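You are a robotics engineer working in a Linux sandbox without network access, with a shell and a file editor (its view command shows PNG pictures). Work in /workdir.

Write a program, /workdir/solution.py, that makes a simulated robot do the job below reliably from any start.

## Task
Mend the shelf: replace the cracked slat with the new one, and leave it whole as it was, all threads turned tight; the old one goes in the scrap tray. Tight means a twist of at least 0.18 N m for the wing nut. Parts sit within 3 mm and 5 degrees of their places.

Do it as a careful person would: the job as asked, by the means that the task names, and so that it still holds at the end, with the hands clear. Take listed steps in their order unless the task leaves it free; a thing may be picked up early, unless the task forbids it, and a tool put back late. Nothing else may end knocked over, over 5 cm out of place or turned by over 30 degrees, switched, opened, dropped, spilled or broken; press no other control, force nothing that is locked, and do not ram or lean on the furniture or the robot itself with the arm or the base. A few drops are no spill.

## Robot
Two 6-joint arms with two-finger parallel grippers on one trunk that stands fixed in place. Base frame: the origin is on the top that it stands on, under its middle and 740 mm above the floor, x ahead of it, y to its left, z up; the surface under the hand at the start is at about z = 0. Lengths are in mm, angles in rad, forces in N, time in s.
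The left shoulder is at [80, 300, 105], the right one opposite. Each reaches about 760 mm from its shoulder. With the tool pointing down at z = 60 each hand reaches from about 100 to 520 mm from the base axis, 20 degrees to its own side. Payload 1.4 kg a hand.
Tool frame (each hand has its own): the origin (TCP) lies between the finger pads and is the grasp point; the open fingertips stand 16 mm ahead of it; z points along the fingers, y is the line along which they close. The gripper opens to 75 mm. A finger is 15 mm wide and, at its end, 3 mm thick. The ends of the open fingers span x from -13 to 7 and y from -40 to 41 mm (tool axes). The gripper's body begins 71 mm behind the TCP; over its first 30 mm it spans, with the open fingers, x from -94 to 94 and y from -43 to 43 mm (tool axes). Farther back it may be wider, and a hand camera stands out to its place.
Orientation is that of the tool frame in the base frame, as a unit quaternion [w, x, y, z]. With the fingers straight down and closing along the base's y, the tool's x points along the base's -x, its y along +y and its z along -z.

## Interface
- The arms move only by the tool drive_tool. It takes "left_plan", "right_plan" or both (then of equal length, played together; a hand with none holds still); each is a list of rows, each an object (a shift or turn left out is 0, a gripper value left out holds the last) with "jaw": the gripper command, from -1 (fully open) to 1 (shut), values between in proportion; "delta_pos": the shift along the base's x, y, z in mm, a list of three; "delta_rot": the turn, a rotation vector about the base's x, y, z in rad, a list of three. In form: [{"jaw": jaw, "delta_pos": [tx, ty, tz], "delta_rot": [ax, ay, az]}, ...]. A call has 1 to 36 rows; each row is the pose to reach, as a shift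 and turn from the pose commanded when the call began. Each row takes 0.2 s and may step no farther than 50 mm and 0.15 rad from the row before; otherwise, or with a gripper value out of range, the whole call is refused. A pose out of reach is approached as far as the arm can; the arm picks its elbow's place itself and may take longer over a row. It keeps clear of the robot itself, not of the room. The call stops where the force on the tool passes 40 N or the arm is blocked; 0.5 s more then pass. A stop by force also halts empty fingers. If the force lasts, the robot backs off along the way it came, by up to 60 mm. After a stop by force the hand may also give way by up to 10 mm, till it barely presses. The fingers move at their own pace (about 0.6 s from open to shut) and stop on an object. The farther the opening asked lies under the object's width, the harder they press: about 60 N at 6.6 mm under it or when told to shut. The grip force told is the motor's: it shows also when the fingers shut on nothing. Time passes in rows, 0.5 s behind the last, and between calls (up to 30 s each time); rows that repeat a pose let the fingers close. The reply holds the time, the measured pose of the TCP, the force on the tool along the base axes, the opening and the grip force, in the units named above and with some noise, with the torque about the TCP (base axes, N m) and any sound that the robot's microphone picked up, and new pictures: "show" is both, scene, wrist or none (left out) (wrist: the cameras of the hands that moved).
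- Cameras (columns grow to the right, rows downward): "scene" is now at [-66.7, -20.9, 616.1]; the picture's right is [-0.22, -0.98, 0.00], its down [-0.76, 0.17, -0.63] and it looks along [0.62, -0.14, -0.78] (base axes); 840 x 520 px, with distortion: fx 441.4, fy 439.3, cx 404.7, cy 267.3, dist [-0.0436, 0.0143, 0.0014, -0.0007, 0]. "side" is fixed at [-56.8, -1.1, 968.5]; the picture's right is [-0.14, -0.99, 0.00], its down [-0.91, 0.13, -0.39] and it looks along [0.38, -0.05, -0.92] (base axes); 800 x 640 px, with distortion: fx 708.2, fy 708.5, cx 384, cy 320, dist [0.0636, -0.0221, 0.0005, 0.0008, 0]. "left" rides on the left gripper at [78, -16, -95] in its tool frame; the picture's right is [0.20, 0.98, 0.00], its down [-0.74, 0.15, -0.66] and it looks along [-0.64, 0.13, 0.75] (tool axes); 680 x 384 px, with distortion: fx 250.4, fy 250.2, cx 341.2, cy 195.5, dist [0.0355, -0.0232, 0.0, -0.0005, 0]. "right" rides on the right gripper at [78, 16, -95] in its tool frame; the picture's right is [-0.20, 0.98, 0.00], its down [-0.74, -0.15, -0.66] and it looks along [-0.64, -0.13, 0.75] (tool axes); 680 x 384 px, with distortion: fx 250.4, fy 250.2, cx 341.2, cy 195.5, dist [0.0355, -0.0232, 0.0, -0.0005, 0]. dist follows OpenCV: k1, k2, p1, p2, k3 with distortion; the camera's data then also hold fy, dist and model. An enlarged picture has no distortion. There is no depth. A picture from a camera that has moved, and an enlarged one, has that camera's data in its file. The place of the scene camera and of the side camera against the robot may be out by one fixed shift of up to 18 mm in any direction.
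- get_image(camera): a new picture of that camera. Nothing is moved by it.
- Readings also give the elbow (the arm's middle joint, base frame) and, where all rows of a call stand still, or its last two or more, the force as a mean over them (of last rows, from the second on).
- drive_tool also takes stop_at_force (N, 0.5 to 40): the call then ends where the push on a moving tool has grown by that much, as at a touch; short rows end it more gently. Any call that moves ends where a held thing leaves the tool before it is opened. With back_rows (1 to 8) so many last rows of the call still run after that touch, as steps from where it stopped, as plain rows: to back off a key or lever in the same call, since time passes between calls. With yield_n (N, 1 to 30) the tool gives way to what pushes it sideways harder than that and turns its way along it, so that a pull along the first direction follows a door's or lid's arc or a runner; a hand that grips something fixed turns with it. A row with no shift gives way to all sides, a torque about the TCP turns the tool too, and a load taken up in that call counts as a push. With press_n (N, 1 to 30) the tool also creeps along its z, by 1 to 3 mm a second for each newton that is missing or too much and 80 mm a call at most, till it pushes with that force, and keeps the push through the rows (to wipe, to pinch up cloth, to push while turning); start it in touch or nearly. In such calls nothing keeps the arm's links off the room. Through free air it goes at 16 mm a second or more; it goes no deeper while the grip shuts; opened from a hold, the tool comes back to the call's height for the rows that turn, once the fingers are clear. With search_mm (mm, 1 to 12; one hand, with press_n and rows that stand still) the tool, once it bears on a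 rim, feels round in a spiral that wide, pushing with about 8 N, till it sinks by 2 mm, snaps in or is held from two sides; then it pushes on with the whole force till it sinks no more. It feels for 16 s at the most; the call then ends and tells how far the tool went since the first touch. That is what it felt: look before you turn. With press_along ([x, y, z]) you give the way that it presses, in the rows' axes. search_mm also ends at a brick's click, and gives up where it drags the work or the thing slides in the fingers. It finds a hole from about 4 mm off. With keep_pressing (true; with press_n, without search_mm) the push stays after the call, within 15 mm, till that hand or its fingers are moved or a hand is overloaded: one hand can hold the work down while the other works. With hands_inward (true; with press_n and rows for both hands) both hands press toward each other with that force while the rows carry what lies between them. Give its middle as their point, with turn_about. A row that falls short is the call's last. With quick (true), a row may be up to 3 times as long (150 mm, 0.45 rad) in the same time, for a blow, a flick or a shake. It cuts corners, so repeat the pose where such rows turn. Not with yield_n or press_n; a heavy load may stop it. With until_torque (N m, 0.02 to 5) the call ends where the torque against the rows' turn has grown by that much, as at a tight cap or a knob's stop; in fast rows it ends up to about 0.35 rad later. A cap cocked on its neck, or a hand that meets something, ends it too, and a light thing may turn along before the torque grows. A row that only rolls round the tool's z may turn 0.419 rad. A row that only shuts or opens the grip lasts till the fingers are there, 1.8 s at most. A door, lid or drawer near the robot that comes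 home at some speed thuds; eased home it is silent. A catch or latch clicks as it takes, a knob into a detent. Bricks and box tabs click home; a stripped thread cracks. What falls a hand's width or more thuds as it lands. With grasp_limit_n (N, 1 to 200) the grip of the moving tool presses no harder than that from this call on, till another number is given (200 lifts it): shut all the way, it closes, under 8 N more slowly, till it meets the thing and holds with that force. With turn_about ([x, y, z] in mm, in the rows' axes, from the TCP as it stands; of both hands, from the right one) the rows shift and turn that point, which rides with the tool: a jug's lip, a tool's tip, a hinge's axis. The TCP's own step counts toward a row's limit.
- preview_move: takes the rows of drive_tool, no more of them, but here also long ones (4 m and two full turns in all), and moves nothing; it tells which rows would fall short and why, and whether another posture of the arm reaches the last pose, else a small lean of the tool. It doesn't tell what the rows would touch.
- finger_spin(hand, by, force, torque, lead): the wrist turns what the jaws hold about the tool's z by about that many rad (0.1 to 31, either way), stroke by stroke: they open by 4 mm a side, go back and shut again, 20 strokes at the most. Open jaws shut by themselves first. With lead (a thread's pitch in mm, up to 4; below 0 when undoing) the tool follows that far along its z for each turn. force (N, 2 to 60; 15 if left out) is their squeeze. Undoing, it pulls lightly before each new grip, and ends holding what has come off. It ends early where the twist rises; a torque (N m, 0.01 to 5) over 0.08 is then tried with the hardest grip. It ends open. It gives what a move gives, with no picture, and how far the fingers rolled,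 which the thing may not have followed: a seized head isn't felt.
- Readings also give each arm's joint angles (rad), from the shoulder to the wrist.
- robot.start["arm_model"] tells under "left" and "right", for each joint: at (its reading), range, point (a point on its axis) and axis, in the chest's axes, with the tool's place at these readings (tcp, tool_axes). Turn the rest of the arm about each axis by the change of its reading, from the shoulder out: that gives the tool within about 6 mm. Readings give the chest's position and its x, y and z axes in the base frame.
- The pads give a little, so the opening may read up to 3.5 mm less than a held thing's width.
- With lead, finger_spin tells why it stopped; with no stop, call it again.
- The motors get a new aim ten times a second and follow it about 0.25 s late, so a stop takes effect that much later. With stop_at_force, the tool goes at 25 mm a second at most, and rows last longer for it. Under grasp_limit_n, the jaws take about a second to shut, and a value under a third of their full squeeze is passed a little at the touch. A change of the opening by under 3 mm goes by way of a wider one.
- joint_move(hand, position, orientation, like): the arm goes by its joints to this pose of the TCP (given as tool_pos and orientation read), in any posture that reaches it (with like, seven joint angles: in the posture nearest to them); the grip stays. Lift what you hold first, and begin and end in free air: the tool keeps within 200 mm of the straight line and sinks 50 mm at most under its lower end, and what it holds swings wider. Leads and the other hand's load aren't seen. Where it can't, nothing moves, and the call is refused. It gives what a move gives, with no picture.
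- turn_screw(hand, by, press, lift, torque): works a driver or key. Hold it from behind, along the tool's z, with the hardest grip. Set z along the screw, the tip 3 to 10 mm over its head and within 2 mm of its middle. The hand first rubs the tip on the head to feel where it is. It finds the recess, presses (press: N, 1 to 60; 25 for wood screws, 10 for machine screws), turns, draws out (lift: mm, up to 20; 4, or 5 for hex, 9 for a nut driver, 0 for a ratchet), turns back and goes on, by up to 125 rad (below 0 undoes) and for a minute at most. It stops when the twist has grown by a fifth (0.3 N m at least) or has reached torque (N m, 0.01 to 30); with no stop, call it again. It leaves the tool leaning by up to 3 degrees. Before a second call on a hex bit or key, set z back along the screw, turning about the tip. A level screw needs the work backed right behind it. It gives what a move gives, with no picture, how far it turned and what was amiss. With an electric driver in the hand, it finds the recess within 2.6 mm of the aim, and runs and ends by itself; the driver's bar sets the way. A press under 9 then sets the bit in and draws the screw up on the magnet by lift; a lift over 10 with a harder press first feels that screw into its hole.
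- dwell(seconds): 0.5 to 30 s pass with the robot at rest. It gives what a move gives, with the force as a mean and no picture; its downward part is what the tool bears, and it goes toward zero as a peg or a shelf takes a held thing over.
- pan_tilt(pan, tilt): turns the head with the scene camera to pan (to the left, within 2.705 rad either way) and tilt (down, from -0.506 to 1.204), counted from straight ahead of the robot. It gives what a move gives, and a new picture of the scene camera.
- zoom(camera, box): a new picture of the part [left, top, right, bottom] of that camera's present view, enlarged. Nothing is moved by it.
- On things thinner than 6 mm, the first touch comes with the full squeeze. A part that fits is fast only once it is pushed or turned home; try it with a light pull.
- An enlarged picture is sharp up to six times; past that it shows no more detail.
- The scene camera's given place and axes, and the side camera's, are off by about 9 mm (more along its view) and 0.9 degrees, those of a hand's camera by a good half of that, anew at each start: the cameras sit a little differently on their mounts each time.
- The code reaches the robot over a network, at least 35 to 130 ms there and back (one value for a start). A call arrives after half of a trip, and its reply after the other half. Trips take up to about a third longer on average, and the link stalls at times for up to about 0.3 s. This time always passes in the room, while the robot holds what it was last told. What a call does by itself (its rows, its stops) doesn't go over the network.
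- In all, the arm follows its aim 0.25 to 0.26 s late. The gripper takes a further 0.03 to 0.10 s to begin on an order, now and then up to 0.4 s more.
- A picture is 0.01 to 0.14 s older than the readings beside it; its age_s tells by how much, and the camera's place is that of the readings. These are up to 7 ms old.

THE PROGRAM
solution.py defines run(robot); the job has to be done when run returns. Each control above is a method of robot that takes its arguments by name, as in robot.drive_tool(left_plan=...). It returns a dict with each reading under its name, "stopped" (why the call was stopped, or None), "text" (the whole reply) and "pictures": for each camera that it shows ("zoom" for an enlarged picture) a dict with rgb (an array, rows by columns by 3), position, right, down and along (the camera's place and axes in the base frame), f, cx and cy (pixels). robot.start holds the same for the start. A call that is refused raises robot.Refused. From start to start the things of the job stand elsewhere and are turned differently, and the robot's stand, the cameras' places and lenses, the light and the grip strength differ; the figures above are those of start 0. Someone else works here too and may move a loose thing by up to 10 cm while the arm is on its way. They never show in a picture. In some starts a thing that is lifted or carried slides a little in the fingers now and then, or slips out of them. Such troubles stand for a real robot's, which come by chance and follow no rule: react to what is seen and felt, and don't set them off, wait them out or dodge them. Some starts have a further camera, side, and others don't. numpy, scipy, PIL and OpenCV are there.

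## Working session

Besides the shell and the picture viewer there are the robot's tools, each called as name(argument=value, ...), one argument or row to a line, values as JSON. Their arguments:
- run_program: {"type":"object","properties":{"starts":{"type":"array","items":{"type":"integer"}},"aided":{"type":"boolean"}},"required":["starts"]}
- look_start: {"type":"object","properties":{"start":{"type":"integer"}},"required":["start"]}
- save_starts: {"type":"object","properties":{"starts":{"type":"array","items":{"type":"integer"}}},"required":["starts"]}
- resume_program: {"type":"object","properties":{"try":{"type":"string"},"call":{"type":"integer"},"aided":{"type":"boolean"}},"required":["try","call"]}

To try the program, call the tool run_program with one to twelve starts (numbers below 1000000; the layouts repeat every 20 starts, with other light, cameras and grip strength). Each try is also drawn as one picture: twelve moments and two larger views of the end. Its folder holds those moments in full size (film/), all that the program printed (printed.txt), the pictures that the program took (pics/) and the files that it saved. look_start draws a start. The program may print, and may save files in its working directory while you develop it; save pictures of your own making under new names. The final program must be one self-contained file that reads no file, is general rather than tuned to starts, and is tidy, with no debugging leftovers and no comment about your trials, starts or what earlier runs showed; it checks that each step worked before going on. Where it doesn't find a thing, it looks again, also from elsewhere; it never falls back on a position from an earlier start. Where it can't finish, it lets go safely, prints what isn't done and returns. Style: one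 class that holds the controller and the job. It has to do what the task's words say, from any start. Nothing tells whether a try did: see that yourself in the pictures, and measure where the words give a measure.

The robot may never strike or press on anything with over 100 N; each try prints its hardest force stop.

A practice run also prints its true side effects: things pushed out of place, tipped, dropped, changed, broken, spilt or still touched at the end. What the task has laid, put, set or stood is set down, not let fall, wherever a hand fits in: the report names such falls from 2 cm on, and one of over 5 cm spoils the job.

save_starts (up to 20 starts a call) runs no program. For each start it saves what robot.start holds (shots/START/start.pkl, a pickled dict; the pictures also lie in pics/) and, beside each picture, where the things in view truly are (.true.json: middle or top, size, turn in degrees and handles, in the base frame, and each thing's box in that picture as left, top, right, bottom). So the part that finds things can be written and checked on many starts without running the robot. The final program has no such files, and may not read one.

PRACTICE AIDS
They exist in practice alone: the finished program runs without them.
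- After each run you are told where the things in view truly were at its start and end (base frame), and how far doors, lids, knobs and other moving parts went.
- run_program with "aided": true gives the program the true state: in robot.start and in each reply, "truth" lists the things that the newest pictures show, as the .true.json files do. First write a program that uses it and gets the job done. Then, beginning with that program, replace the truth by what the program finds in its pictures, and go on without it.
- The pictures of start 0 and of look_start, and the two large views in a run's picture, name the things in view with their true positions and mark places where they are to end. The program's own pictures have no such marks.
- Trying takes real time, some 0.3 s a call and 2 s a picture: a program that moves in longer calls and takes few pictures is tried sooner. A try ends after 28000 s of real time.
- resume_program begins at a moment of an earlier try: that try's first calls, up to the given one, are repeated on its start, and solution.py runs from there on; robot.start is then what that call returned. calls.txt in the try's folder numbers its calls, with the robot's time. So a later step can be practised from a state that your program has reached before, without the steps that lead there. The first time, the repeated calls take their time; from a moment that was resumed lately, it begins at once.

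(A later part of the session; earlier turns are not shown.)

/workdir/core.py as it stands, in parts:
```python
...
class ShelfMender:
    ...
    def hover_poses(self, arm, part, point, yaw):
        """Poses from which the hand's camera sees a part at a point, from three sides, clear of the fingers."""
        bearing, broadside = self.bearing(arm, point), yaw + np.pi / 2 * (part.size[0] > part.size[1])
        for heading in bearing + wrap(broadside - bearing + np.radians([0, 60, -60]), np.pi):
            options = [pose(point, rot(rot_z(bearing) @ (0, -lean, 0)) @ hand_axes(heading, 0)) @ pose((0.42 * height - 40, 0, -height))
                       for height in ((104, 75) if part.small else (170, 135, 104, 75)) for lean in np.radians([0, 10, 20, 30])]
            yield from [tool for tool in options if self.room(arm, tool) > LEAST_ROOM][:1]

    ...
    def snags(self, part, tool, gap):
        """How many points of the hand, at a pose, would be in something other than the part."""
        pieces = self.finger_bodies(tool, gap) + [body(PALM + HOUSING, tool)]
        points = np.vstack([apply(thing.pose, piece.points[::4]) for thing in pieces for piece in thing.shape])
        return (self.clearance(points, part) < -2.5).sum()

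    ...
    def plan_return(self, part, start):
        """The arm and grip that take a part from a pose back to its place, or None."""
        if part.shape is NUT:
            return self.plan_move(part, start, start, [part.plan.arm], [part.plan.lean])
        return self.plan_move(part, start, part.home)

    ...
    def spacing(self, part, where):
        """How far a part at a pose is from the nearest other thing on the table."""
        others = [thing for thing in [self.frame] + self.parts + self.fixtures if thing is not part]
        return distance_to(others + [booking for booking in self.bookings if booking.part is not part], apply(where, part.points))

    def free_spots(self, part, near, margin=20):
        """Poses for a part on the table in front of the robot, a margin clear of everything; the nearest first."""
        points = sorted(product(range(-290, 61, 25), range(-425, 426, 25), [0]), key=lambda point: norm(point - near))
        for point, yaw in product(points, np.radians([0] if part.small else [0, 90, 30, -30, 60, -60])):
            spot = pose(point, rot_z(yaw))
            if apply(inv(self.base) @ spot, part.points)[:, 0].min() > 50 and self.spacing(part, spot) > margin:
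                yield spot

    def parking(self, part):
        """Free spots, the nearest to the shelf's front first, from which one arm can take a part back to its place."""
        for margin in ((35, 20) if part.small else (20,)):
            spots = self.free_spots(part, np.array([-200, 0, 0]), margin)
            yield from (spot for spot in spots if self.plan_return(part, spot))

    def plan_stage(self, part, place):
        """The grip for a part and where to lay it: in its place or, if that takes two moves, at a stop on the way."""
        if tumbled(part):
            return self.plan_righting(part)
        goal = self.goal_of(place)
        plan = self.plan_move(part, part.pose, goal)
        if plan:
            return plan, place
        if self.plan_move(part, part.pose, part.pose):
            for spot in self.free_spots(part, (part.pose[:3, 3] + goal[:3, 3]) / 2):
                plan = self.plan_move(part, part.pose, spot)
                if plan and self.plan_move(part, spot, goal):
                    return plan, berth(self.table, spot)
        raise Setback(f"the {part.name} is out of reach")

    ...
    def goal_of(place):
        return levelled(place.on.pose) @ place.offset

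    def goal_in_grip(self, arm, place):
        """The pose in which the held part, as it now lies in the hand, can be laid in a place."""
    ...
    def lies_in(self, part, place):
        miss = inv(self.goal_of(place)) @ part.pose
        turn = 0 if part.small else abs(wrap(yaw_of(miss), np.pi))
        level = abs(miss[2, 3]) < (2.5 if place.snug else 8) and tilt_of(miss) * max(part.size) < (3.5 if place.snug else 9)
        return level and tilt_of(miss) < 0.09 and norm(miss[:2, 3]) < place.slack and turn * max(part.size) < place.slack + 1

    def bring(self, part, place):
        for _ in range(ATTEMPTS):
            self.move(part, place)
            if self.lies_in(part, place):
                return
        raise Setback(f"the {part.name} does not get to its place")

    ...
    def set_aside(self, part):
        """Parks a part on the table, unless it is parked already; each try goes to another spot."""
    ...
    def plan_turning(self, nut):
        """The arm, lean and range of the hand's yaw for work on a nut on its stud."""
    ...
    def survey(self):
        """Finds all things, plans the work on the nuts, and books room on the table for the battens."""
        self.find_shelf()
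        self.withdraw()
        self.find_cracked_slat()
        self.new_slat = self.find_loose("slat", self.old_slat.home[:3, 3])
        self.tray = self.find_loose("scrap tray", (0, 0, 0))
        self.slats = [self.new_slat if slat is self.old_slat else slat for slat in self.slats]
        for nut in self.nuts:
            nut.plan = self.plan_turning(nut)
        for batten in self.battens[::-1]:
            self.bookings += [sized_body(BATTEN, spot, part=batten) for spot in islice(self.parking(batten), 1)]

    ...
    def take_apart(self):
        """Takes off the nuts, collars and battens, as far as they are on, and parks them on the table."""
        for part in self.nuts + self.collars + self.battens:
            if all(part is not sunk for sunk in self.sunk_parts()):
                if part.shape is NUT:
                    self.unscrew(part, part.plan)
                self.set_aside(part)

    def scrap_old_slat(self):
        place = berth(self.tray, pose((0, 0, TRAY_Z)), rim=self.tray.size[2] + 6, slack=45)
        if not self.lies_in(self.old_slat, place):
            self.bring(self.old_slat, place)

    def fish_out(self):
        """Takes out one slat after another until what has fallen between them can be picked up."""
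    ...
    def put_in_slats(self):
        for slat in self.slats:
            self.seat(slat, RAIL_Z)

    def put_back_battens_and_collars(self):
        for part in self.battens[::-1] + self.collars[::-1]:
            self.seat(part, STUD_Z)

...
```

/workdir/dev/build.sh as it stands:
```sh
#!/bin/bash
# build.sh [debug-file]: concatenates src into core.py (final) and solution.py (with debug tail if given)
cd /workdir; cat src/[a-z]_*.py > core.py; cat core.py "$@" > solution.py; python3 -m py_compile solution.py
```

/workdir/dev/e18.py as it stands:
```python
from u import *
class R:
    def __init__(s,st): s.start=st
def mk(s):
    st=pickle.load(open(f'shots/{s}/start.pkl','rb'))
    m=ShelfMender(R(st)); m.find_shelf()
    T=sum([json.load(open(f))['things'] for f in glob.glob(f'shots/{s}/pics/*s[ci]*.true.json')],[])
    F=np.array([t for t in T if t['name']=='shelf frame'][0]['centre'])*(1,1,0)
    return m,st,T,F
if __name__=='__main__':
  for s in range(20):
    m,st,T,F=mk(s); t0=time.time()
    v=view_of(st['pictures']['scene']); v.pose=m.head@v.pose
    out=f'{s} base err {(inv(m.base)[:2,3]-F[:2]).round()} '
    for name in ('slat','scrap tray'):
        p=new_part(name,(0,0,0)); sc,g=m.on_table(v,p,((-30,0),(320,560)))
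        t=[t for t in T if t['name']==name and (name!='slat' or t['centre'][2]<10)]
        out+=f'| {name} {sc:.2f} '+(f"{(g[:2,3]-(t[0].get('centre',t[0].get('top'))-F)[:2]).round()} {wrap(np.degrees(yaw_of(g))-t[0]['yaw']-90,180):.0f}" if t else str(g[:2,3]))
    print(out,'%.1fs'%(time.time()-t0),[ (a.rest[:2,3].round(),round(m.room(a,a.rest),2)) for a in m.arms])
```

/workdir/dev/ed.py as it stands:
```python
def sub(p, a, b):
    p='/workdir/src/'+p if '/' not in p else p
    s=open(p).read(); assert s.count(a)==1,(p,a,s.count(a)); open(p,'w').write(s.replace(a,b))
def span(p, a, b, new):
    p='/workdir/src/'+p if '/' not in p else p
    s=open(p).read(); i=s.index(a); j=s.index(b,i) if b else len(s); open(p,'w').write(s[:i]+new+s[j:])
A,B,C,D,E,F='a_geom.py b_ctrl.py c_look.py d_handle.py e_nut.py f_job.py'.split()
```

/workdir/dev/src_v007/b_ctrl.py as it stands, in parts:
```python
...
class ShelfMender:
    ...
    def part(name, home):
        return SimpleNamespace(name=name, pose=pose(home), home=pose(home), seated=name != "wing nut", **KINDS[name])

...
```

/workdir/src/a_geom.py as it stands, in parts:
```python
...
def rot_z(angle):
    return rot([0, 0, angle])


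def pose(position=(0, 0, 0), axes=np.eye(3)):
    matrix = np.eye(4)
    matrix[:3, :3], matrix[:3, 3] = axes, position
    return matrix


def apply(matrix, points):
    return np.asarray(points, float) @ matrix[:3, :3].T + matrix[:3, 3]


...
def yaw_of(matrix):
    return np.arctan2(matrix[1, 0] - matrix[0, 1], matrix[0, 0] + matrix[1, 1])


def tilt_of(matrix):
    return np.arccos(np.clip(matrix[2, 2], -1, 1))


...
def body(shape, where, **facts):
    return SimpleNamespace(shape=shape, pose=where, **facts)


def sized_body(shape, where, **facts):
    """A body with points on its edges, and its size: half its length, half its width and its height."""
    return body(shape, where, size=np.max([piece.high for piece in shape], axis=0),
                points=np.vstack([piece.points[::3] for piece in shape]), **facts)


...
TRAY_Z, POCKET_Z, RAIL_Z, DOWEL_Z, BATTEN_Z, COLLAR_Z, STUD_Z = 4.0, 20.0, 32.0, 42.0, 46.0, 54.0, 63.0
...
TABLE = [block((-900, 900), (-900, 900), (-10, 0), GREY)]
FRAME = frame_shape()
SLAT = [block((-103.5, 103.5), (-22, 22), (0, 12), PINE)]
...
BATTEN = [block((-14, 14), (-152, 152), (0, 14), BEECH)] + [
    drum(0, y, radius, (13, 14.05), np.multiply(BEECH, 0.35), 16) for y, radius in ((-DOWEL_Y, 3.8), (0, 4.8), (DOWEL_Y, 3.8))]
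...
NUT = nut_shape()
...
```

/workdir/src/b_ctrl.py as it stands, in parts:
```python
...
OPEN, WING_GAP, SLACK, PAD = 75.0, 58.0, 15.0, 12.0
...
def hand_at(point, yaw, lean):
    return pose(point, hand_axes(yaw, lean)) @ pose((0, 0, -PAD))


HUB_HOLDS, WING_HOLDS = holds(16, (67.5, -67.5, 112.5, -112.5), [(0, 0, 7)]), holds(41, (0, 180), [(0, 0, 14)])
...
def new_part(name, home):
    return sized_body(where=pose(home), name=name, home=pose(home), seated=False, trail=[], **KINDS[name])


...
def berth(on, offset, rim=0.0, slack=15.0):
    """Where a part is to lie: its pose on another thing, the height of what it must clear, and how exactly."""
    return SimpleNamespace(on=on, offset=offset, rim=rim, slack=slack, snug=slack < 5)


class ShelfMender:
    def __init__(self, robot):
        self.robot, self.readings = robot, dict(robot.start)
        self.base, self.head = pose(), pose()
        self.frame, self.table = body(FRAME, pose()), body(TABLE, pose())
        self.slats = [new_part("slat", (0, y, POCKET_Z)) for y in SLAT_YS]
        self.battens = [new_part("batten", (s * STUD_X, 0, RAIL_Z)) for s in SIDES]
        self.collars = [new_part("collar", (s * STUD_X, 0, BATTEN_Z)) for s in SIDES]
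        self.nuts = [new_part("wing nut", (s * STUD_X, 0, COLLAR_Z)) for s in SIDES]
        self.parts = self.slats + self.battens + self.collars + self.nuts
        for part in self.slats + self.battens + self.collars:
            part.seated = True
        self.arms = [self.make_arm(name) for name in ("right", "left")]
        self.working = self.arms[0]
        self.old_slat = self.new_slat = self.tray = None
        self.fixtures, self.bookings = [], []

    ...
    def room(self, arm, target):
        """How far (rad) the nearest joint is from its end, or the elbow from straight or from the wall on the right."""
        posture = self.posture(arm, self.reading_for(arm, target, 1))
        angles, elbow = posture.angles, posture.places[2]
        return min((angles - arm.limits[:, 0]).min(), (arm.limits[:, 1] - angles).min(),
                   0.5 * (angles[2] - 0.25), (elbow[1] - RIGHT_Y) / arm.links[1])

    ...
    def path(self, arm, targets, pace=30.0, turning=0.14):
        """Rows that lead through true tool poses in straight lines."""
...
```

```bash
cd /workdir && cat dev/u.py | head -40; cat > dev/e19.py <<'EOF'
"""dry planning of all moves in all layouts"""
from e18 import *
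for s in map(int,sys.argv[1:]):
    m,st,T,F=mk(s); t0=time.time()
    t=[t for t in T if t['name']=='slat' and t['centre'][2]<10][0]
    new=new_part('slat',(0,-33,20)); new.pose=pose((t['centre']-F)*(1,1,0),rot_z(np.radians(t['yaw']+90)))
    m.tray=new_part('scrap tray',(5,380,0)); m.parts+=[new,m.tray]; m.old_slat=old=m.slats[1]; m.new_slat=new
    m.slats=[new if x is old else x for x in m.slats]
    out=f'{s}: '
    for pt,near in ((new.pose,0),(m.tray.pose,0),(pose((94,0,0)),1),(pose((-94,0,0)),1),(pose((0,-33,0)),0)):
        point=np.r_[pt[:2,3],32]; arm=min(m.arms,key=lambda a:norm(point-apply(m.base,a.foot)))
        out+=f'{len(list(m.hover_poses(arm,m.nuts[0] if near else new,point,yaw_of(pt))))}'
    m.working=m.arms[1]; out+=' '
    for n in m.nuts: n.plan=p=m.plan_turning(n); out+=f'{p.arm.name[0]}{np.degrees(p.lean):.0f}/{np.degrees(p.span):.0f} '
    for b in m.battens[::-1]: m.bookings+=[sized_body(BATTEN,spot,part=b) for spot in islice(m.parking(b),1)]
    out+='(%.0fs) '%(time.time()-t0)
    def pick(part,p):
        global out
        m.working=p.arm; a=p.arm; a.held=part; a.grip=a.first_grip=inv(p.hand); part.seated=False
        out+=f'{part.name[0]}:{a.name[0]}{np.degrees(np.pi-tilt_of(p.hand)):.0f},{np.degrees(p.hold.yaw):.0f},{p.hold.point[:2].sum():.0f}'
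        sn=m.snags(part,part.pose@p.hand,p.hold.width+SLACK)
        if sn: out+=f'!sn{sn}'
    def place(a,pl):
        global out
        g=m.goal_in_grip(a,pl); a.held.pose=g; a.held=None
        out+=(f'>({g[0,3]:.0f},{g[1,3]:.0f},{np.degrees(yaw_of(g)):.0f}) ' if pl.on is m.table else ' ')
    def unscrew(n,p):
        global out
        if n.pose[2,3]<40: return
        m.working=a=p.arm; a.held=n; h=(HUB_HOLDS+WING_HOLDS)[s%6]; a.grip=a.first_grip=inv(hand_at(h.point,h.yaw,p.lean)); out+='N'
    def fail(*a): raise RuntimeError('setback')
    m.pick,m.place,m.unscrew,m.empty_hand=pick,place,unscrew,fail
    try:
        m.take_apart(); m.scrap_old_slat(); m.fish_out(); m.put_in_slats(); m.put_back_battens_and_collars()
        for n in m.nuts[::-1]:
            m.set_aside(n); pick(n,m.plan_return(n,n.pose)); m.working.held=None; out+=' '
    except Exception as e: out+=' FAIL '+repr(e)
    print(out,'%.0fs'%(time.time()-t0),flush=True)
EOF
dev/build.sh dev/dbg.py; (python3 dev/e19.py 0 1 2 3 4 5 6 7 8 9 > /tmp/a.txt 2>&1 &  python3 dev/e19.py 10 11 12 13 14 15 16 17 18 19 > /tmp/b.txt 2>&1; wait); cat /tmp/a.txt /tmp/b.txt
```

```text
import sys,pickle,time,json,glob,os
sys.path.insert(0,'/workdir')
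from core import *
np.set_printoptions(suppress=True,precision=2,linewidth=170)
def toolpose(r,h):
    q=r[h+'_orientation'];return pose(r[h+'_tool_pos'],Rotation.from_quat([*q[1:],q[0]]).as_matrix())
def fingers(T,gap): return [body(FINGERS[s],T@pose((0,s*gap/2,0))) for s in SIDES]
def shelf():
    B=[body(FRAME,pose())]+[body(OLD_SLAT if y==-33 else SLAT,pose((0,y,20))) for y in SLAT_YS]
    for s in SIDES: B+=[body(BATTEN,pose((s*94,0,32))),body(COLLAR,pose((s*94,0,46))),body(NUT,pose((s*94,0,54)))]
    return B
TB=body(TABLE,pose())
def overlay(v,subj,others,sc=1,spacing=4,gamma=1):
    im=cv2.resize((255*(v.rgb[:,:,::-1]/255)**gamma).astype(np.uint8),None,fx=sc,fy=sc,interpolation=cv2.INTER_CUBIC)
    P,_,_=visible_edges(v,subj,others,spacing)
    for u in (project(v,P)+.5)*sc-.5: cv2.circle(im,(int(round(u[0]*16)),int(round(u[1]*16))),10,(0,255,0),-1,cv2.LINE_AA,4)
    return im
def tile(ims,cols,w,out='/workdir/dev/t.png'):
    ims=[cv2.resize(i,(w,int(i.shape[0]*w/i.shape[1])),interpolation=cv2.INTER_AREA) for i in ims]
    H=max(i.shape[0] for i in ims);ims=[np.pad(i,((0,H-i.shape[0]),(0,0),(0,0))) for i in ims]
    while len(ims)%cols: ims.append(ims[0]*0)
    cv2.imwrite(out,np.vstack([np.hstack(ims[i:i+cols]) for i in range(0,len(ims),cols)]))
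def loadpic(path):
    p=json.load(open(path[:-4]+'.json')); p={k:(np.array(v,float) if isinstance(v,list) else v) for k,v in p.items()}
    p['rgb']=cv2.imread(path)[:,:,::-1].copy(); return p
def loadv(path):
    d=pickle.load(open(glob.glob(path)[0],'rb'));v=SimpleNamespace(**d);v.raw=cv2.imdecode(d['rgb'],1);v.rgb=cv2.GaussianBlur(v.raw.astype(np.float32),(0,0),.8)
    v.bodies=[body(FRAME,pose(),seated=True,name='FRAME')]+[body(globals()[n],T,seated=s,name=n) for n,T,s in d['parts']]
    v.hand=[b for T,g in d['hands'] for b in fingers(T,g)+[body(PALM,T)]]
    return v
Traceback (most recent call last):
  File "/workdir/dev/e19.py", line 15, in <module>
    for b in m.battens[::-1]: m.bookings+=[sized_body(BATTEN,spot,part=b) for spot in islice(m.parking(b),1)]
                                                                                      ~~~~~~^^^^^^^^^^^^^^^^
  File "/workdir/core.py", line 1036, in parking
    yield from (spot for spot in spots if self.plan_return(part, spot))
  File "/workdir/core.py", line 1036, in <genexpr>
    yield from (spot for spot in spots if self.plan_return(part, spot))
                                 ^^^^^
  File "/workdir/core.py", line 1029, in free_spots
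    if apply(inv(self.base) @ spot, part.points)[:, 0].min() > 50 and self.spacing(part, spot) > margin:
                                                                      ~~~~~~~~~~~~^^^^^^^^^^^^
  File "/workdir/core.py", line 1022, in spacing
    return distance_to(others + [booking for booking in self.bookings if booking.part is not part], apply(where, part.points))
  File "/workdir/core.py", line 141, in distance_to
    beyond = [np.abs(apply(inv(levelled(thing.pose)), points)[:, :2]) - thing.size[:2] for thing in things]
                                                                        ^^^^^^^^^^
AttributeError: 'types.SimpleNamespace' object has no attribute 'size'
Traceback (most recent call last):
  File "/workdir/dev/e19.py", line 15, in <module>
    for b in m.battens[::-1]: m.bookings+=[sized_body(BATTEN,spot,part=b) for spot in islice(m.parking(b),1)]
                                                                                      ~~~~~~^^^^^^^^^^^^^^^^
  File "/workdir/core.py", line 1036, in parking
    yield from (spot for spot in spots if self.plan_return(part, spot))
  File "/workdir/core.py", line 1036, in <genexpr>
    yield from (spot for spot in spots if self.plan_return(part, spot))
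                                 ^^^^^
  File "/workdir/core.py", line 1029, in free_spots
    if apply(inv(self.base) @ spot, part.points)[:, 0].min() > 50 and self.spacing(part, spot) > margin:
                                                                      ~~~~~~~~~~~~^^^^^^^^^^^^
  File "/workdir/core.py", line 1022, in spacing
    return distance_to(others + [booking for booking in self.bookings if booking.part is not part], apply(where, part.points))
  File "/workdir/core.py", line 141, in distance_to
    beyond = [np.abs(apply(inv(levelled(thing.pose)), points)[:, :2]) - thing.size[:2] for thing in things]
                                                                        ^^^^^^^^^^
AttributeError: 'types.SimpleNamespace' object has no attribute 'size'
```

```bash
cd /workdir && python3 - <<'EOF'
import sys; sys.path.insert(0,'dev')
from ed import *
sub(B,"self.frame, self.table = body(FRAME, pose()), body(TABLE, pose())","self.frame, self.table = sized_body(FRAME, pose()), body(TABLE, pose())")
EOF
dev/build.sh dev/dbg.py; (python3 dev/e19.py 0 1 2 3 4 5 6 7 8 9 > /tmp/a.txt 2>&1 &  python3 dev/e19.py 10 11 12 13 14 15 16 17 18 19 > /tmp/b.txt 2>&1; wait); cat /tmp/a.txt /tmp/b.txt
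```

```text
0: 33333 r10/180 r10/200 (1s) N>(-190,-350,-135) N>(-90,-350,0) c:l10,315,0>(-140,225,0) c:l25,315,0>(-65,250,0) b:r10,90,0>(-215,75,0) b:r10,90,0>(-165,0,0) s:l30,0,0 s:r10,180,0 b:r10,90,0 b:l10,-90,0!sn1 c:l25,315,0 c:l10,315,0 w:r10,-68,0 w:r10,68,0  6s
1: 33333 r10/170 r10/130 (2s) N>(-165,-225,0) N>(-90,-250,0) c:r10,90,0>(-165,-300,0) c:r10,0,0>(-40,-300,0) b:l10,-90,0>(-40,225,90) b:r10,90,0>(-190,0,0) s:l10,0,0 s:r10,0,0 b:r10,90,0 b:l10,-90,0 c:r10,0,0 c:r10,90,0 w:r10,68,0 w:r10,112,0  6s
2: 33333 r10/195 r10/190 (1s) N>(-190,225,0) N>(-265,225,0) c:r10,45,0>(-190,-200,0) c:r10,0,0>(-15,-250,0) b:r10,90,0>(-240,0,0) b:r10,90,0>(-190,0,0) s:r25,0,0>(10,225,0) s:l10,0,0 s:r10,0,35 b:r10,90,0 b:r10,90,0 c:r10,0,0 c:r10,45,0 w:r10,112,0 w:r10,68,0  8s
3: 33333 r10/180 r15/130 (1s) N>(-190,-225,180) N>(-115,-250,0) c:l10,315,0>(-165,225,0) c:l25,315,0>(-90,250,0) b:l10,-90,0>(-240,50,0) b:r15,90,0>(-190,0,0) s:l25,0,0 s:r10,180,0 b:r15,90,0 b:r10,90,0 c:l25,315,0 c:l10,315,0 w:r15,-68,0 w:r10,-112,0  6s
4: 33333 l10/195 l10/190 (1s) N>(-190,225,90) N>(-115,250,0) c:r20,45,0>(-65,-250,0) c:l10,0,0>(-40,250,0) b:l10,-90,0>(-240,0,0) b:l10,-90,0>(-190,0,0) s:l10,0,0 s:l10,0,0 b:l10,-90,0 b:l10,-90,0 c:l10,0,0 c:r20,90,0 w:l10,68,0 w:l10,-112,0  5s
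5: 33333 r10/190 r10/185 (1s) N>(-190,-225,90) N>(-165,225,0) c:r10,0,0>(-115,-250,0) c:r10,0,0>(-40,-250,0) b:r10,90,0>(-240,100,0) b:r10,90,0>(-190,0,0)  FAIL Setback('the slat is out of reach') 57s
6: 33333 r10/165 r10/190 (2s) N>(-115,-250,0) N>(-140,-400,-135) c:r10,45,0>(10,-350,0) c:r10,0,0>(-215,-425,0) b:l10,-90,0>(10,275,90) b:r10,90,0>(-165,25,0) s:l10,0,0 s:r10,0,0 b:r10,90,0 b:l10,-90,0 c:r10,315,0 c:r10,0,0 w:r10,68,0 w:r10,68,0  8s
7: 33333 r10/180 r25/130 (1s) N>(-190,-225,0) N>(-115,-250,0) c:l10,315,0>(-190,200,0) c:l30,315,0>(-265,200,45) b:r10,90,0>(-240,0,0) b:r25,90,0>(-190,0,0) s:l25,0,0 s:r10,0,0 b:r25,90,0 b:r10,90,0 c:l30,315,0 c:l10,315,0 w:r25,68,0 w:r10,68,0  7s
8: 33333 l10/185 l15/125 (1s) N>(-190,225,0) N>(-115,250,0) c:r10,45,0>(-40,-250,0) c:l15,0,0>(-40,250,0) b:l10,-90,0>(-240,0,0) b:l20,-90,0>(-190,0,0) s:l10,0,0 s:r15,0,0 b:l20,-90,0 b:l10,-90,0 c:l15,0,0 c:r10,45,0 w:l15,68,0 w:l10,-68,0  6s
9: 33333 r10/175 r15/135 (1s) N>(-190,-275,0) N>(-140,-325,0) c:l10,315,0>(-190,225,0) c:l25,315,0>(-115,250,0) b:l10,-90,0>(-240,25,0) b:r15,90,0>(-190,0,0) s:l20,0,0 s:r10,180,0 b:r15,90,0 b:r10,90,0 c:l25,315,0 c:l10,315,0 w:r15,-68,0 w:r10,-68,0  6s
10: 33333 r10/160 r10/185 (2s) N>(-115,-250,90)  FAIL Setback('the wing nut is out of reach') 2s
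11: 33333 r10/175 l30/120 (1s) N>(-190,-225,-135) N>(-190,225,90) c:l10,315,0>(-115,250,0) c:l20,315,0>(-40,250,0) b:l10,-90,0>(-240,0,0) b:l30,-90,0>(-190,0,0) s:l10,0,0 s:r10,0,0 b:r30,90,0 b:r10,90,0 c:l20,0,0 c:l10,315,0 w:l30,-68,0 w:r10,112,0  6s
12: 33333 r10/180 r20/125 (1s) N>(-90,-250,0) N>(-15,-250,0) c:l10,315,0>(-190,200,0) c:r15,45,0>(-215,-200,45) b:r10,90,0>(-240,0,0) b:r20,90,0>(-190,0,0) s:l20,0,0 s:r10,0,0 b:r20,90,0 b:r10,90,0 c:r15,45,0 c:l10,315,0 w:r20,68,0 w:r10,68,0  6s
13: 33333 r10/180 r20/120 (1s) N>(35,-250,0) N>(-115,-350,0) c:r10,90,0>(-190,-200,0) c:l30,315,0>(-190,200,0) b:r10,90,0>(-240,0,0) b:r25,90,0>(-190,0,0) s:l25,0,0 s:r10,180,0 b:r25,90,0 b:r10,90,0 c:l30,315,0 c:r10,90,0 w:r20,-68,0 w:r10,-68,0  7s
14: 33333 r10/180 r20/125 (1s) N>(-190,-225,0) N>(-115,-250,0) c:l10,315,0>(-190,200,0) c:l25,315,0>(-140,250,0) b:l10,-90,0>(-240,0,0) b:r20,90,0>(-190,0,0) s:l20,0,0 s:r10,180,0 b:r20,90,0 b:r10,90,0 c:l25,315,0 c:l10,315,0 w:r20,68,0 w:r10,68,0  6s
15: 33333 r10/165 r10/190 (2s) N>(-140,-325,0) N>(-65,-350,0) c:r10,45,0>(-140,-400,0) c:r10,0,0>(-215,-425,0) b:l10,-90,0>(10,275,90) b:r10,90,0>(-165,25,0) s:l10,0,0 s:r10,0,0 b:r10,90,0 b:l10,-90,0 c:r10,315,0 c:r10,0,0 w:r10,-68,0 w:r10,-112,0  8s
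16: 33333 r10/175 r20/125 (1s) N>(-190,-225,-45) N>(-115,-250,0) c:l10,315,0>(-190,200,0) c:l25,315,0>(-140,250,0) b:l10,-90,0>(-240,0,0) b:r20,90,0>(-190,0,0) s:l20,0,0 s:r10,180,0 b:r20,90,0 b:r10,90,0 c:l25,315,0 c:l10,315,0 w:r20,68,0 w:r10,112,0  7s
17: 33333 r10/180 r25/130 (1s) N>(-190,-225,135) N>(-115,-250,-135) c:l10,315,0>(-190,200,0) c:l30,315,0>(-265,200,45) b:l10,-90,0>(-240,0,0) b:r25,90,0>(-190,0,0) s:l25,0,0 s:r10,0,0 b:r25,90,0 b:r10,90,0 c:l30,315,0 c:l10,315,0 w:r25,112,0 w:r10,-68,0  7s
18: 33333 r10/175 r25/120 (1s) N>(-190,-300,0) N>(35,-250,0) c:l10,315,0>(-190,200,0) c:l20,315,0>(-140,250,0) b:l10,-90,0>(-240,0,0) b:l25,-90,0>(-190,0,0) s:l10,0,0 s:r10,180,0 b:r25,90,0 b:r10,90,0 c:l20,315,0 c:l10,315,0 w:r25,68,0 w:r10,-68,0  7s
19: 33333 r10/185 r15/130 (1s) N>(-190,-225,0) N>(-115,-250,0) c:r10,45,0>(-190,200,0) c:r10,0,0>(-190,-300,0) b:r10,90,0>(-240,0,0) b:r20,90,0>(-190,0,0) s:l30,0,-35 s:r10,180,0 b:r20,90,0 b:r10,90,0 c:r10,0,0 c:r10,45,0 w:r15,-68,0 w:r10,-68,0  12s
```

```bash
cd /workdir && cat > dev/e24.py <<'EOF'
from e18 import *
m,st,T,F=mk(5)
a=m.arms[1]; foot=apply(m.base,a.foot); print(foot, np.degrees(a.limits).round())
for lean in (10,20,30):
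  print('lean',lean)
  for r in (80,100,120,140,160,200,250,300,350,400,450,500,550):
    p=foot*(1,1,0)+(r,0,7)
    print(r,' '.join('%5.2f'%min(m.room(a,hand_at(p+(0,0,h),np.radians(y),np.radians(lean))) for h in (0,71)) for y in range(-135,136,27)))
EOF
python3 dev/e24.py
```

```text
[-310.7   433.26  104.8 ] [[-173.  148.]
 [ -88.  118.]
 [ -12.  161.]
 [-254.  -78.]
 [ -88.   88.]
 [-118.  118.]]
lean 10
80 -0.18 -0.01  0.07  0.14  0.19  0.20  0.19  0.14  0.07 -0.01 -0.18
100 -0.21  0.05  0.14  0.21  0.25  0.27  0.25  0.21  0.14  0.05 -0.21
120 -0.23  0.11  0.19  0.26  0.31  0.33  0.31  0.26  0.19  0.11 -0.23
140 -0.24  0.16  0.24  0.31  0.36  0.38  0.36  0.31  0.24  0.16 -0.24
160 -0.25  0.20  0.28  0.35  0.40  0.42  0.40  0.35  0.28  0.20 -0.25
200 -0.26  0.23  0.34  0.41  0.46  0.48  0.46  0.41  0.34  0.23 -0.26
250 -0.27  0.22  0.37  0.45  0.50  0.51  0.50  0.45  0.37  0.22 -0.27
300 -0.27  0.21  0.37  0.44  0.49  0.51  0.49  0.44  0.37  0.21 -0.27
350 -0.28  0.20  0.32  0.40  0.45  0.47  0.45  0.40  0.32  0.20 -0.28
400 -0.28  0.16  0.24  0.32  0.37  0.39  0.37  0.32  0.24  0.16 -0.28
450 -0.28  0.00  0.09  0.16  0.21  0.21  0.21  0.17  0.09  0.00 -0.28
500 -0.36 -0.29 -0.21 -0.14 -0.12 -0.12 -0.12 -0.14 -0.21 -0.29 -0.36
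550 -0.33 -0.26 -0.17 -0.12 -0.12 -0.12 -0.12 -0.12 -0.17 -0.26 -0.33
lean 20
80 -0.47 -0.08  0.00  0.10  0.18  0.22  0.18  0.10  0.00 -0.08 -0.47
100 -0.45 -0.03  0.08  0.18  0.27  0.29  0.27  0.18  0.08 -0.03 -0.45
120 -0.43  0.00  0.14  0.26  0.33  0.32  0.33  0.26  0.14  0.00 -0.43
140 -0.42  0.02  0.20  0.32  0.36  0.35  0.36  0.32  0.20  0.02 -0.42
160 -0.41  0.04  0.25  0.38  0.41  0.39  0.41  0.37  0.25  0.04 -0.41
200 -0.39  0.06  0.32  0.46  0.51  0.49  0.51  0.46  0.32  0.06 -0.39
250 -0.38  0.08  0.37  0.52  0.63  0.64  0.63  0.52  0.37  0.08 -0.38
300 -0.37  0.09  0.37  0.54  0.66  0.71  0.66  0.54  0.37  0.09 -0.37
350 -0.37  0.10  0.34  0.52  0.65  0.67  0.65  0.52  0.34  0.10 -0.37
400 -0.36  0.05  0.26  0.46  0.53  0.55  0.53  0.46  0.26  0.05 -0.36
450 -0.47 -0.15  0.12  0.33  0.38  0.40  0.38  0.33  0.12 -0.15 -0.47
500 -0.47 -0.35 -0.20  0.05  0.17  0.20  0.17  0.05 -0.20 -0.35 -0.47
550 -0.44 -0.32 -0.16 -0.12 -0.12 -0.12 -0.12 -0.12 -0.16 -0.32 -0.44
lean 30
80 -0.65 -0.37 -0.11 -0.03  0.09  0.13  0.09 -0.03 -0.11 -0.37 -0.66
100 -0.62 -0.29 -0.02  0.09  0.23  0.23  0.23  0.09 -0.02 -0.29 -0.62
120 -0.59 -0.24  0.06  0.20  0.26  0.23  0.26  0.20  0.06 -0.24 -0.59
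140 -0.56 -0.20  0.13  0.29  0.28  0.25  0.28  0.29  0.13 -0.20 -0.56
160 -0.54 -0.16  0.19  0.37  0.30  0.27  0.30  0.37  0.19 -0.16 -0.54
200 -0.52 -0.11  0.27  0.49  0.38  0.34  0.38  0.49  0.27 -0.11 -0.52
250 -0.49 -0.07  0.34  0.59  0.52  0.47  0.52  0.59  0.34 -0.07 -0.49
300 -0.47 -0.04  0.35  0.63  0.68  0.64  0.68  0.63  0.35 -0.04 -0.47
350 -0.46 -0.02  0.33  0.64  0.75  0.77  0.75  0.64  0.33 -0.02 -0.46
400 -0.45 -0.09  0.26  0.56  0.64  0.67  0.64  0.56  0.26 -0.09 -0.45
450 -0.62 -0.41  0.14  0.42  0.52  0.55  0.52  0.42  0.14 -0.40 -0.62
500 -0.58 -0.43 -0.21  0.23  0.36  0.40  0.36  0.23 -0.21 -0.43 -0.58
550 -0.55 -0.39 -0.16 -0.12  0.12  0.19  0.12 -0.12 -0.16 -0.39 -0.55
```

```bash
cd /workdir && python3 - <<'EOF'
import sys; sys.path.insert(0,'dev')
from ed import *
span(D,"    def free_spots(","    def plan_stage(",'''    def free_spots(self, part, near, margin=20):
        """Poses for a part on the table, a margin clear of everything; first those near a point and not under an arm."""
        points = np.array(list(product(range(-290, 61, 25), range(-425, 426, 25), [0])))
        cramped = sum(np.maximum(200 - norm((points - apply(self.base, arm.foot))[:, :2], axis=1), 0) for arm in self.arms)
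        order = np.argsort(norm(points - near, axis=1) + 4 * cramped)
        for point, yaw in product(points[order], np.radians([0] if part.small else [0, 90, 30, -30, 60, -60])):
            spot = pose(point, rot_z(yaw))
            if apply(inv(self.base) @ spot, part.points)[:, 0].min() > 50 and self.spacing(part, spot) > margin:
                yield spot

    def return_cost(self, part, start):
        """How awkward it is to take a part back from a pose, whichever way a nut's wings may point."""
        plans = [self.plan_return(part, start @ pose(axes=rot_z(turn))) for turn in ((0, np.pi / 2) if part.shape is NUT else (0,))]
        return max(plan.cost if plan else np.inf for plan in plans)

    def parking(self, part):
        """Free spots from which one arm can take a part back to its place; the roomy and handy ones first."""
        for margin, cost in ((35 if part.small else 20, self.return_cost(part, part.home) + 0.07), (20, np.inf)):
            spots = self.free_spots(part, np.array([-200, 0, 0]), margin)
            yield from (spot for spot in spots if self.return_cost(part, spot) < cost)

''')
sub(F,'''        for batten in self.battens[::-1]:
            self.bookings +=''','''        self.scrap = berth(self.tray, pose((0, 0, TRAY_Z)), rim=self.tray.size[2] + 6, slack=45)
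        self.bookings = [sized_body(SLAT, self.goal_of(self.plan_stage(self.old_slat, self.scrap)[1]), part=self.old_slat)]
        for batten in self.battens[::-1]:
            self.bookings +=''')
sub(F,'''        place = berth(self.tray, pose((0, 0, TRAY_Z)), rim=self.tray.size[2] + 6, slack=45)
        if not self.lies_in(self.old_slat, place):
            self.bring(self.old_slat, place)''','''        if not self.lies_in(self.old_slat, self.scrap):
            self.bring(self.old_slat, self.scrap)''')
sub(F,"books room on the table for the battens","books room on the table for the long parts")
sub(B,"self.old_slat = self.new_slat = self.tray = None","self.old_slat = self.new_slat = self.tray = self.scrap = None")
sub('dev/e19.py',"    for b in m.battens[::-1]: m.book","    m.scrap=berth(m.tray,pose((0,0,4)),41,45); m.bookings=[sized_body(SLAT,m.goal_of(m.plan_stage(old,m.scrap)[1]),part=old)]\n    for b in m.battens[::-1]: m.book")
EOF
dev/build.sh dev/dbg.py; (python3 dev/e19.py 0 1 2 3 4 5 6 7 8 9 > /tmp/a.txt 2>&1 &  python3 dev/e19.py 10 11 12 13 14 15 16 17 18 19 > /tmp/b.txt 2>&1; wait); cat /tmp/a.txt /tmp/b.txt
```

```text
0: 33333 r10/180 r10/200 (2s) N>(-90,-350,0) N>(-165,-375,-135) c:l10,315,0>(-140,225,0) c:r10,0,0>(-15,-325,0) b:l10,-90,0>(-15,275,90) b:r10,90,0>(-165,0,0) s:l30,0,0 s:r10,180,0 b:r10,90,0 b:l10,-90,0 c:r10,0,0 c:l10,315,0 w:r10,68,0 w:r10,-68,0  10s
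1: 33333 r10/170 r10/130 (2s) N>(-65,-250,0) N>(-65,-350,0) c:r10,45,0>(-115,-425,0) c:r10,90,0>(-140,-225,0) b:l10,-90,0>(-40,225,90) b:r10,90,0>(-190,0,0) s:l10,0,0 s:r10,0,0 b:r10,90,0 b:l10,-90,0 c:r10,90,0 c:r10,0,0 w:r10,-68,0 w:r10,68,0  9s
2: 33333 r10/195 r10/190 (2s) N>(-165,225,0) N>(-15,-250,-135) c:r10,0,0>(-165,-350,0) c:r10,0,0>(60,-250,0) b:r10,90,0>(-240,50,0) b:r10,90,0>(-190,0,0) s:r25,0,0>(10,225,0) s:l10,0,0 s:r10,0,35 b:r10,90,0 b:r10,90,0 c:r10,0,0 c:r10,315,0 w:r10,112,0 w:r10,68,0  13s
3: 33333 r10/180 r15/130 (2s) N>(-115,-250,0) N>(35,-250,0) c:l10,315,0>(-140,225,0) c:r10,0,0>(-115,-325,0) b:r10,90,0>(-240,50,0) b:r15,90,0>(-190,0,0) s:l25,0,0 s:r10,180,0 b:r15,90,0 b:r10,90,0 c:r10,0,0 c:l10,315,0 w:r15,-68,0 w:r10,-68,0  8s
4: 33333 l10/195 l10/190 (1s) N>(-140,250,0) N>(-65,250,0) c:l10,0,0>(-190,300,0) c:l10,0,0>(10,250,0) b:l10,-90,0>(-240,0,0) b:l10,-90,0>(-190,0,0) s:l10,0,0 s:l10,0,0 b:l10,-90,0 b:l10,-90,0 c:l10,0,0 c:l10,45,0 w:l10,68,0 w:l10,68,0  10s
5: 33333 r10/190 r10/185 (5s) N>(-115,-250,135) N>(-40,-250,180) c:r10,0,0>(-165,-300,0) c:r10,0,0>(-90,-325,0) b:r10,90,0>(-265,125,0) b:r10,90,0>(-190,0,0) s:r10,0,0>(-115,225,0) s:l10,0,0 s:r25,0,35 b:r10,90,0 b:r10,90,0 c:r10,0,0 c:r10,0,0 w:r10,112,0 w:r10,-112,0  14s
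6: 33333 r10/165 r10/190 (2s) N>(60,-325,0) N>(-15,-375,0) c:r10,45,0>(-90,-425,0) c:r10,0,0>(60,-400,0) b:l10,-90,0>(10,275,90) b:r10,90,0>(-165,25,0) s:l10,0,0 s:r10,0,0 b:r10,90,0 b:l10,-90,0 c:r10,0,0 c:r10,0,0 w:r10,-68,0 w:r10,-68,0  9s
7: 33333 r10/180 r25/130 (2s) N>(-115,-250,0) N>(-40,-250,0) c:l10,315,0>(-190,200,0) c:l30,315,0>(-15,250,0) b:r10,90,0>(-240,0,0) b:r25,90,0>(-190,0,0) s:l25,0,0 s:r10,0,0 b:r25,90,0 b:r10,90,0 c:l30,0,0 c:l10,315,0 w:r25,68,0 w:r10,68,0  10s
8: 33333 l10/185 l15/125 (1s) N>(-115,250,0) N>(-40,250,0) c:r10,45,0>(-40,-250,0) c:l15,0,0>(35,250,0) b:l10,-90,0>(-240,0,0) b:l20,-90,0>(-190,0,0) s:l10,0,0 s:r15,0,0 b:l20,-90,0 b:l10,-90,0 c:l15,0,0 c:r10,45,0 w:l15,68,0 w:l10,68,0  8s
9: 33333 r10/175 r15/135 (2s) N>(35,-250,0) N>(-115,-350,0) c:l10,315,0>(-140,225,0) c:r10,0,0>(-165,-400,0) b:r10,90,0>(-240,25,0) b:r15,90,0>(-190,0,0) s:l20,0,0 s:r10,180,0 b:r15,90,0 b:r10,90,0 c:r10,0,0 c:l10,315,0 w:r15,-68,0 w:r10,68,0  9s
10: 33333 r10/160 r10/185 (2s) N>(-15,-250,0) N>(-15,-350,0) c:r10,45,0>(-65,-400,0) c:r10,45,0>(60,-350,0) b:l10,-90,0>(10,275,90) b:r10,90,0>(-165,25,0) s:l10,0,0 s:r10,180,0 b:r10,90,0 b:l10,-90,0 c:r10,0,0 c:r10,0,0 w:r10,-68,0 w:r10,68,0  8s
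11: 33333 r10/175 l30/120 (2s) N>(-140,-250,180) N>(-115,250,-135) c:l10,315,0>(-40,250,0) c:r25,0,0>(-190,-200,0) b:r10,90,0>(-240,0,0) b:r30,90,0>(-190,0,0) s:l10,0,0 s:r10,0,0 b:r30,90,0 b:r10,90,0 c:r25,0,0 c:l10,315,0 w:l30,112,0 w:r10,-112,0  9s
12: 33333 r10/180 r20/125 (2s) N>(-90,-250,0) N>(-15,-250,0) c:l10,315,0>(-140,225,0) c:l25,315,0>(-65,250,0) b:l10,-90,0>(-240,0,0) b:r20,90,0>(-190,0,0) s:l20,0,0 s:r10,0,0 b:r20,90,0 b:r10,90,0 c:l25,315,0 c:l10,315,0 w:r20,68,0 w:r10,68,0  9s
13: 33333 r10/180 r20/120 (2s) N>(35,-250,0) N>(-115,-350,0) c:l10,315,0>(-190,200,0) c:r15,0,0>(-40,-325,0) b:r10,90,0>(-240,0,0) b:r25,90,0>(-190,0,0) s:l25,0,0 s:r10,180,0 b:r25,90,0 b:r10,90,0 c:r15,0,0 c:l10,315,0 w:r20,-68,0 w:r10,-68,0  12s
14: 33333 r10/180 r20/125 (2s) N>(-115,-250,0) N>(-40,-250,0) c:l10,315,0>(-140,225,0) c:l25,315,0>(-65,250,0) b:l10,-90,0>(-240,0,0) b:r20,90,0>(-190,0,0) s:l20,0,0 s:r10,180,0 b:r20,90,0 b:r10,90,0 c:l25,315,0 c:l10,315,0 w:r20,68,0 w:r10,68,0  7s
15: 33333 r10/165 r10/190 (3s) N>(-40,-375,0) N>(-90,-425,0) c:r10,45,0>(60,-375,0) c:r10,0,0>(10,-425,0) b:l10,-90,0>(10,275,90) b:r10,90,0>(-165,25,0) s:l10,0,0 s:r10,0,0 b:r10,90,0 b:l10,-90,0 c:r10,0,0 c:r10,0,0 w:r10,-68,0 w:r10,-68,0  9s
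16: 33333 r10/175 r20/125 (2s) N>(-115,-250,0) N>(-90,-325,0) c:l10,315,0>(-140,225,0) c:l25,315,0>(-65,250,0) b:l10,-90,0>(-240,0,0) b:r20,90,0>(-190,0,0) s:l20,0,0 s:r10,180,0 b:r20,90,0 b:r10,90,0 c:l25,315,0 c:l10,315,0 w:r20,-68,0 w:r10,68,0  8s
17: 33333 r10/180 r25/130 (2s) N>(-115,-250,180) N>(-40,-250,180) c:l10,315,0>(-190,200,0) c:l30,315,0>(-15,250,0) b:l10,-90,0>(-240,0,0) b:r25,90,0>(-190,0,0) s:l25,0,0 s:r10,0,0 b:r25,90,0 b:r10,90,0 c:l30,0,0 c:l10,315,0 w:r25,-112,0 w:r10,-112,0  10s
18: 33333 r10/175 r25/120 (2s) N>(35,-250,0) N>(-115,-350,0) c:l10,315,0>(-115,250,0) c:l20,315,0>(-40,250,0) b:l10,-90,0>(-240,0,0) b:l25,-90,0>(-190,0,0) s:l10,0,0 s:r10,180,0 b:r25,90,0 b:r10,90,0 c:l20,0,0 c:l10,315,0 w:r25,-68,0 w:r10,68,0  8s
19: 33333 r10/185 r15/130 (1s) N>(-115,-250,0) N>(-165,-325,0) c:r10,45,0>(-190,200,0) c:r10,0,0>(-65,-300,0) b:r10,90,0>(-240,0,0) b:r20,90,0>(-190,0,0) s:l30,0,-35 s:r10,180,0 b:r20,90,0 b:r10,90,0 c:r10,0,0 c:r10,45,0 w:r15,-68,0 w:r10,-68,0  11s
```

```bash
cd /workdir && ls; ls -d */ | head -50; ls tries 2>/dev/null | tail -20; cat dev/L; grep -h "ease" $(ls -d */008*/log.txt 2>/dev/null| head -1) | sed -n 1,30p
```

```text
__pycache__
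core.py
dev
pics
runs
shots
solution.py
src
start0
__pycache__/
dev/
pics/
runs/
shots/
src/
start0/
#!/bin/bash
# L run from to : log lines by call number
awk -v a=$2 -v b=$3 '$1>=a && $1<=b' /workdir/runs/$1/log.txt | grep -v 'look v.*True' | cut -c1-175; echo
137 389s    < ease None [ 0.4 -0.4 -8.2 -0.4  0.1  0.3][-95.6 -2.5 63.2 y-70.7 t0.7] true [-94.  -1.  62.] y-71 t0 gap 39.3 F [ 1.2 -0.4 -6.3] Tz -0.01
138 392s    < ease None [ 0.2 -0.2 -0.1 -0.1  0.1  0.2][-95.7 -2.2 62.2 y-70.9 t0.5] true [-94.  -1.  61.] y-71 t0 gap 39.3 F [0.8 0.4 0.4] Tz 0.01
146 410s    < ease None [-0.9 -2.  -2.7 -0.7  0.3  0.1][-96.6 -3.4 68.0 y47.0 t1.0] true [-93.  -3.  68.] y47 t0 gap 14.3 F [-0.1  0.  -1.8] Tz 0.04
154 427s    < ease None [ 1.6  2.1  4.2  0.6 -0.5 -0. ][-46.2 35.3 31.2 y-0.0 t0.8] true [-46.  34.  32.] y0 t1 gap 14.3 F [2.7 3.  2.5] Tz 0.03
229 640s    < ease None [-0.4 -0.2 -8.5 -0.9  1.   0.1][92.1 -1.8 61.6 y-177.9 t2.2] true [95.  0. 61.] y182 t0 gap 14.8 F [-5.  -3.4 -6.4] Tz 0.07
230 643s    < ease None [ 0.4 -1.   0.2 -0.5  0.3 -0.2][93.1 -2.5 61.3 y-178.2 t1.4] true [95.  0. 61.] y182 t0 gap 14.8 F [-1.5 -0.7 -0.1] Tz -0.05
236 662s    < ease None [-0.1 -0.9 -8.2  0.1  0.3  0.3][92.1 -1.7 62.8 y2.0 t0.6] true [94.  0. 61.] y2 t0 gap 14.3 F [ 2.1  0.8 -2.6] Tz -0.01
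237 664s    < ease None [ 0.4 -0.5 -0.1  0.2 -0.1  0.1][92.8 -1.3 61.8 y1.9 t0.5] true [94.  0. 61.] y2 t0 gap 14.3 F [2.1 3.  0. ] Tz -0.01
243 684s    < ease None [-0.6  1.1  0.2  0.1  0.1  0.1][93.3 -0.0 73.1 y-178.1 t0.2] true [94.  2. 73.] y182 t0 gap 14.7 F [-2.3 -0.4 -0.7] Tz 0.01
252 704s    < ease None [ 1.1  1.6  2.3  0.6 -0.3  0.1][21.2 34.8 32.3 y0.1 t0.6] true [21. 35. 32.] y0 t1 gap 14.7 F [1.  1.3 1.4] Tz 0.00
261 722s    < ease None [-0.5 -0.1  0.4 -0.   0.1  0.1] gap 38.7 F [-1.1 -0.2 -0.3] Tz -0.03
265 727s     < ease None [ 0.1 -0.5 -1.6 -0.2  0.2 -0. ][-92.7 0.9 57.3 y-0.2 t1.1] true [-93.  -1.  58.] y0 t1 gap 22.6 F [ 0.4 -0.9 -1.1] Tz 0.03
274 744s    < ease None [ 0.8  0.4  5.2  0.3 -0.4  0.1][-47.1 99.5 32.3 y0.1 t0.5] true [-47.  98.  32.] y1 t2 gap 22.6 F [1.  1.6 2.8] Tz 0.01
283 761s    < ease None [-0.9 -1.4 -0.7 -0.2  0.3  0.1] gap 37.6 F [-2.8 -1.2 -0.6] Tz -0.02
288 769s     < ease None [-0.4 -1.2 -2.2 -0.2  0.4  0.1][93.9 0.4 57.2 y0.1 t1.0] true [94. -1. 58.] y0 t0 gap 22.8 F [-1.1 -0.5 -0.1] Tz -0.03
296 783s    < ease None [ 1.   0.8  5.   0.6 -0.6 -0.1][21.2 100.0 32.1 y-0.1 t0.9] true [21. 98. 32.] y0 t2 gap 22.8 F [-1.4  0.   0.8] Tz -0.01
304 800s    < ease None [-0.3 -1.4 -0.2 -0.1  0.   0. ] gap 42.8 F [ 0.6  0.2 -0.1] Tz 0.03
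308 808s     < ease None [-0.5 -0.9 -2.8 -0.4  0.4  0.1][-94.6 -0.6 43.6 y-0.0 t0.6] true [-95.  -1.  42.] y0 t1 gap 27.6 F [-1.8  0.1 -1.7] Tz -0.08
318 836s    < ease None [ 0.6  0.2  0.2 -0.  -0.   0. ] gap 42.6 F [-0.2  0.5  1.9] Tz 0.00
321 841s     < ease None [-1.  -0.8 -3.6 -0.5  0.5  0. ][-95.1 -3.9 43.2 y0.1 t0.2] true [-95.  -1.  41.] y0 t1 gap 27.2 F [ 2.1  1.7 -1.4] Tz 0.01
329 858s    < ease None [ 1.9  1.7  6.1  0.4 -0.5 -0. ][-159.9 1.8 1.1 y-0.0 t0.7] true [-159.    4.    0.] y0 t0 gap 27.2 F [-1.4 -2.2  2.3] Tz 0.03
336 875s    < ease None [-0.4 -0.3  1.2 -0.   0.1 -0.1] gap 42.3 F [1.9 1.7 0.4] Tz -0.02
339 880s     < ease None [ 0.3 -0.3 -6.  -0.2  0.6 -0. ][94.0 -0.0 40.2 y-0.1 t0.6] true [94.  0. 39.] y0 t1 gap 27.5 F [ 1.   0.7 -1. ] Tz -0.02
346 897s    < ease None [-0.4 -0.7  5.5 -0.  -0.   0. ][-20.4 -99.7 32.5 y-90.0 t0.0] true [ -20. -100.   32.] y270 t0 gap 27.5 F [0.2 0.  4.1] Tz 0.00
355 924s    < ease None [-0.2  0.6  0.6  0.1  0.1  0.1] gap 58.7 F [ 0.7 -2.7 -0.1] Tz -0.03
358 930s     < ease None [ 0.5  0.1 -0.3  0.   0.2 -0.1][0.6 -32.4 33.7 y0.1 t0.3] true [  1. -33.  34.] y0 t0 gap 42.8 F [ 1.  -2.3  0. ] Tz 0.01
366 949s    < ease None [ 1.  -0.   1.5 -0.3 -0.2 -0.2][8.7 380.1 37.7 y-0.3 t0.3] true [  9. 379.  38.] y0 t1 gap 42.8 F [ 0.5 -0.4  1.9] Tz 0.02
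367 951s    < ease None [-0.6 -0.2  0.4 -0.   0.  -0.2][7.0 380.0 29.1 y-0.4 t0.2] true [  7. 379.  29.] y0 t0 gap 42.8 F [ 2.  -0.3  0.7] Tz 0.01
368 954s    < ease None [ 0.9 -0.3  1.2 -0.1 -0.1 -0.4][8.6 379.9 21.3 y-0.5 t0.1] true [  9. 379.  22.] y0 t1 gap 42.8 F [-0.5 -0.1 -0.2] Tz -0.03
369 956s    < ease None [ 1.3 -0.2  1.7 -0.3 -0.2 -0.1][9.0 379.9 14.0 y-0.2 t0.3] true [ 10. 379.  14.] y0 t1 gap 42.8 F [0.4 0.1 0.8] Tz 0.04
```

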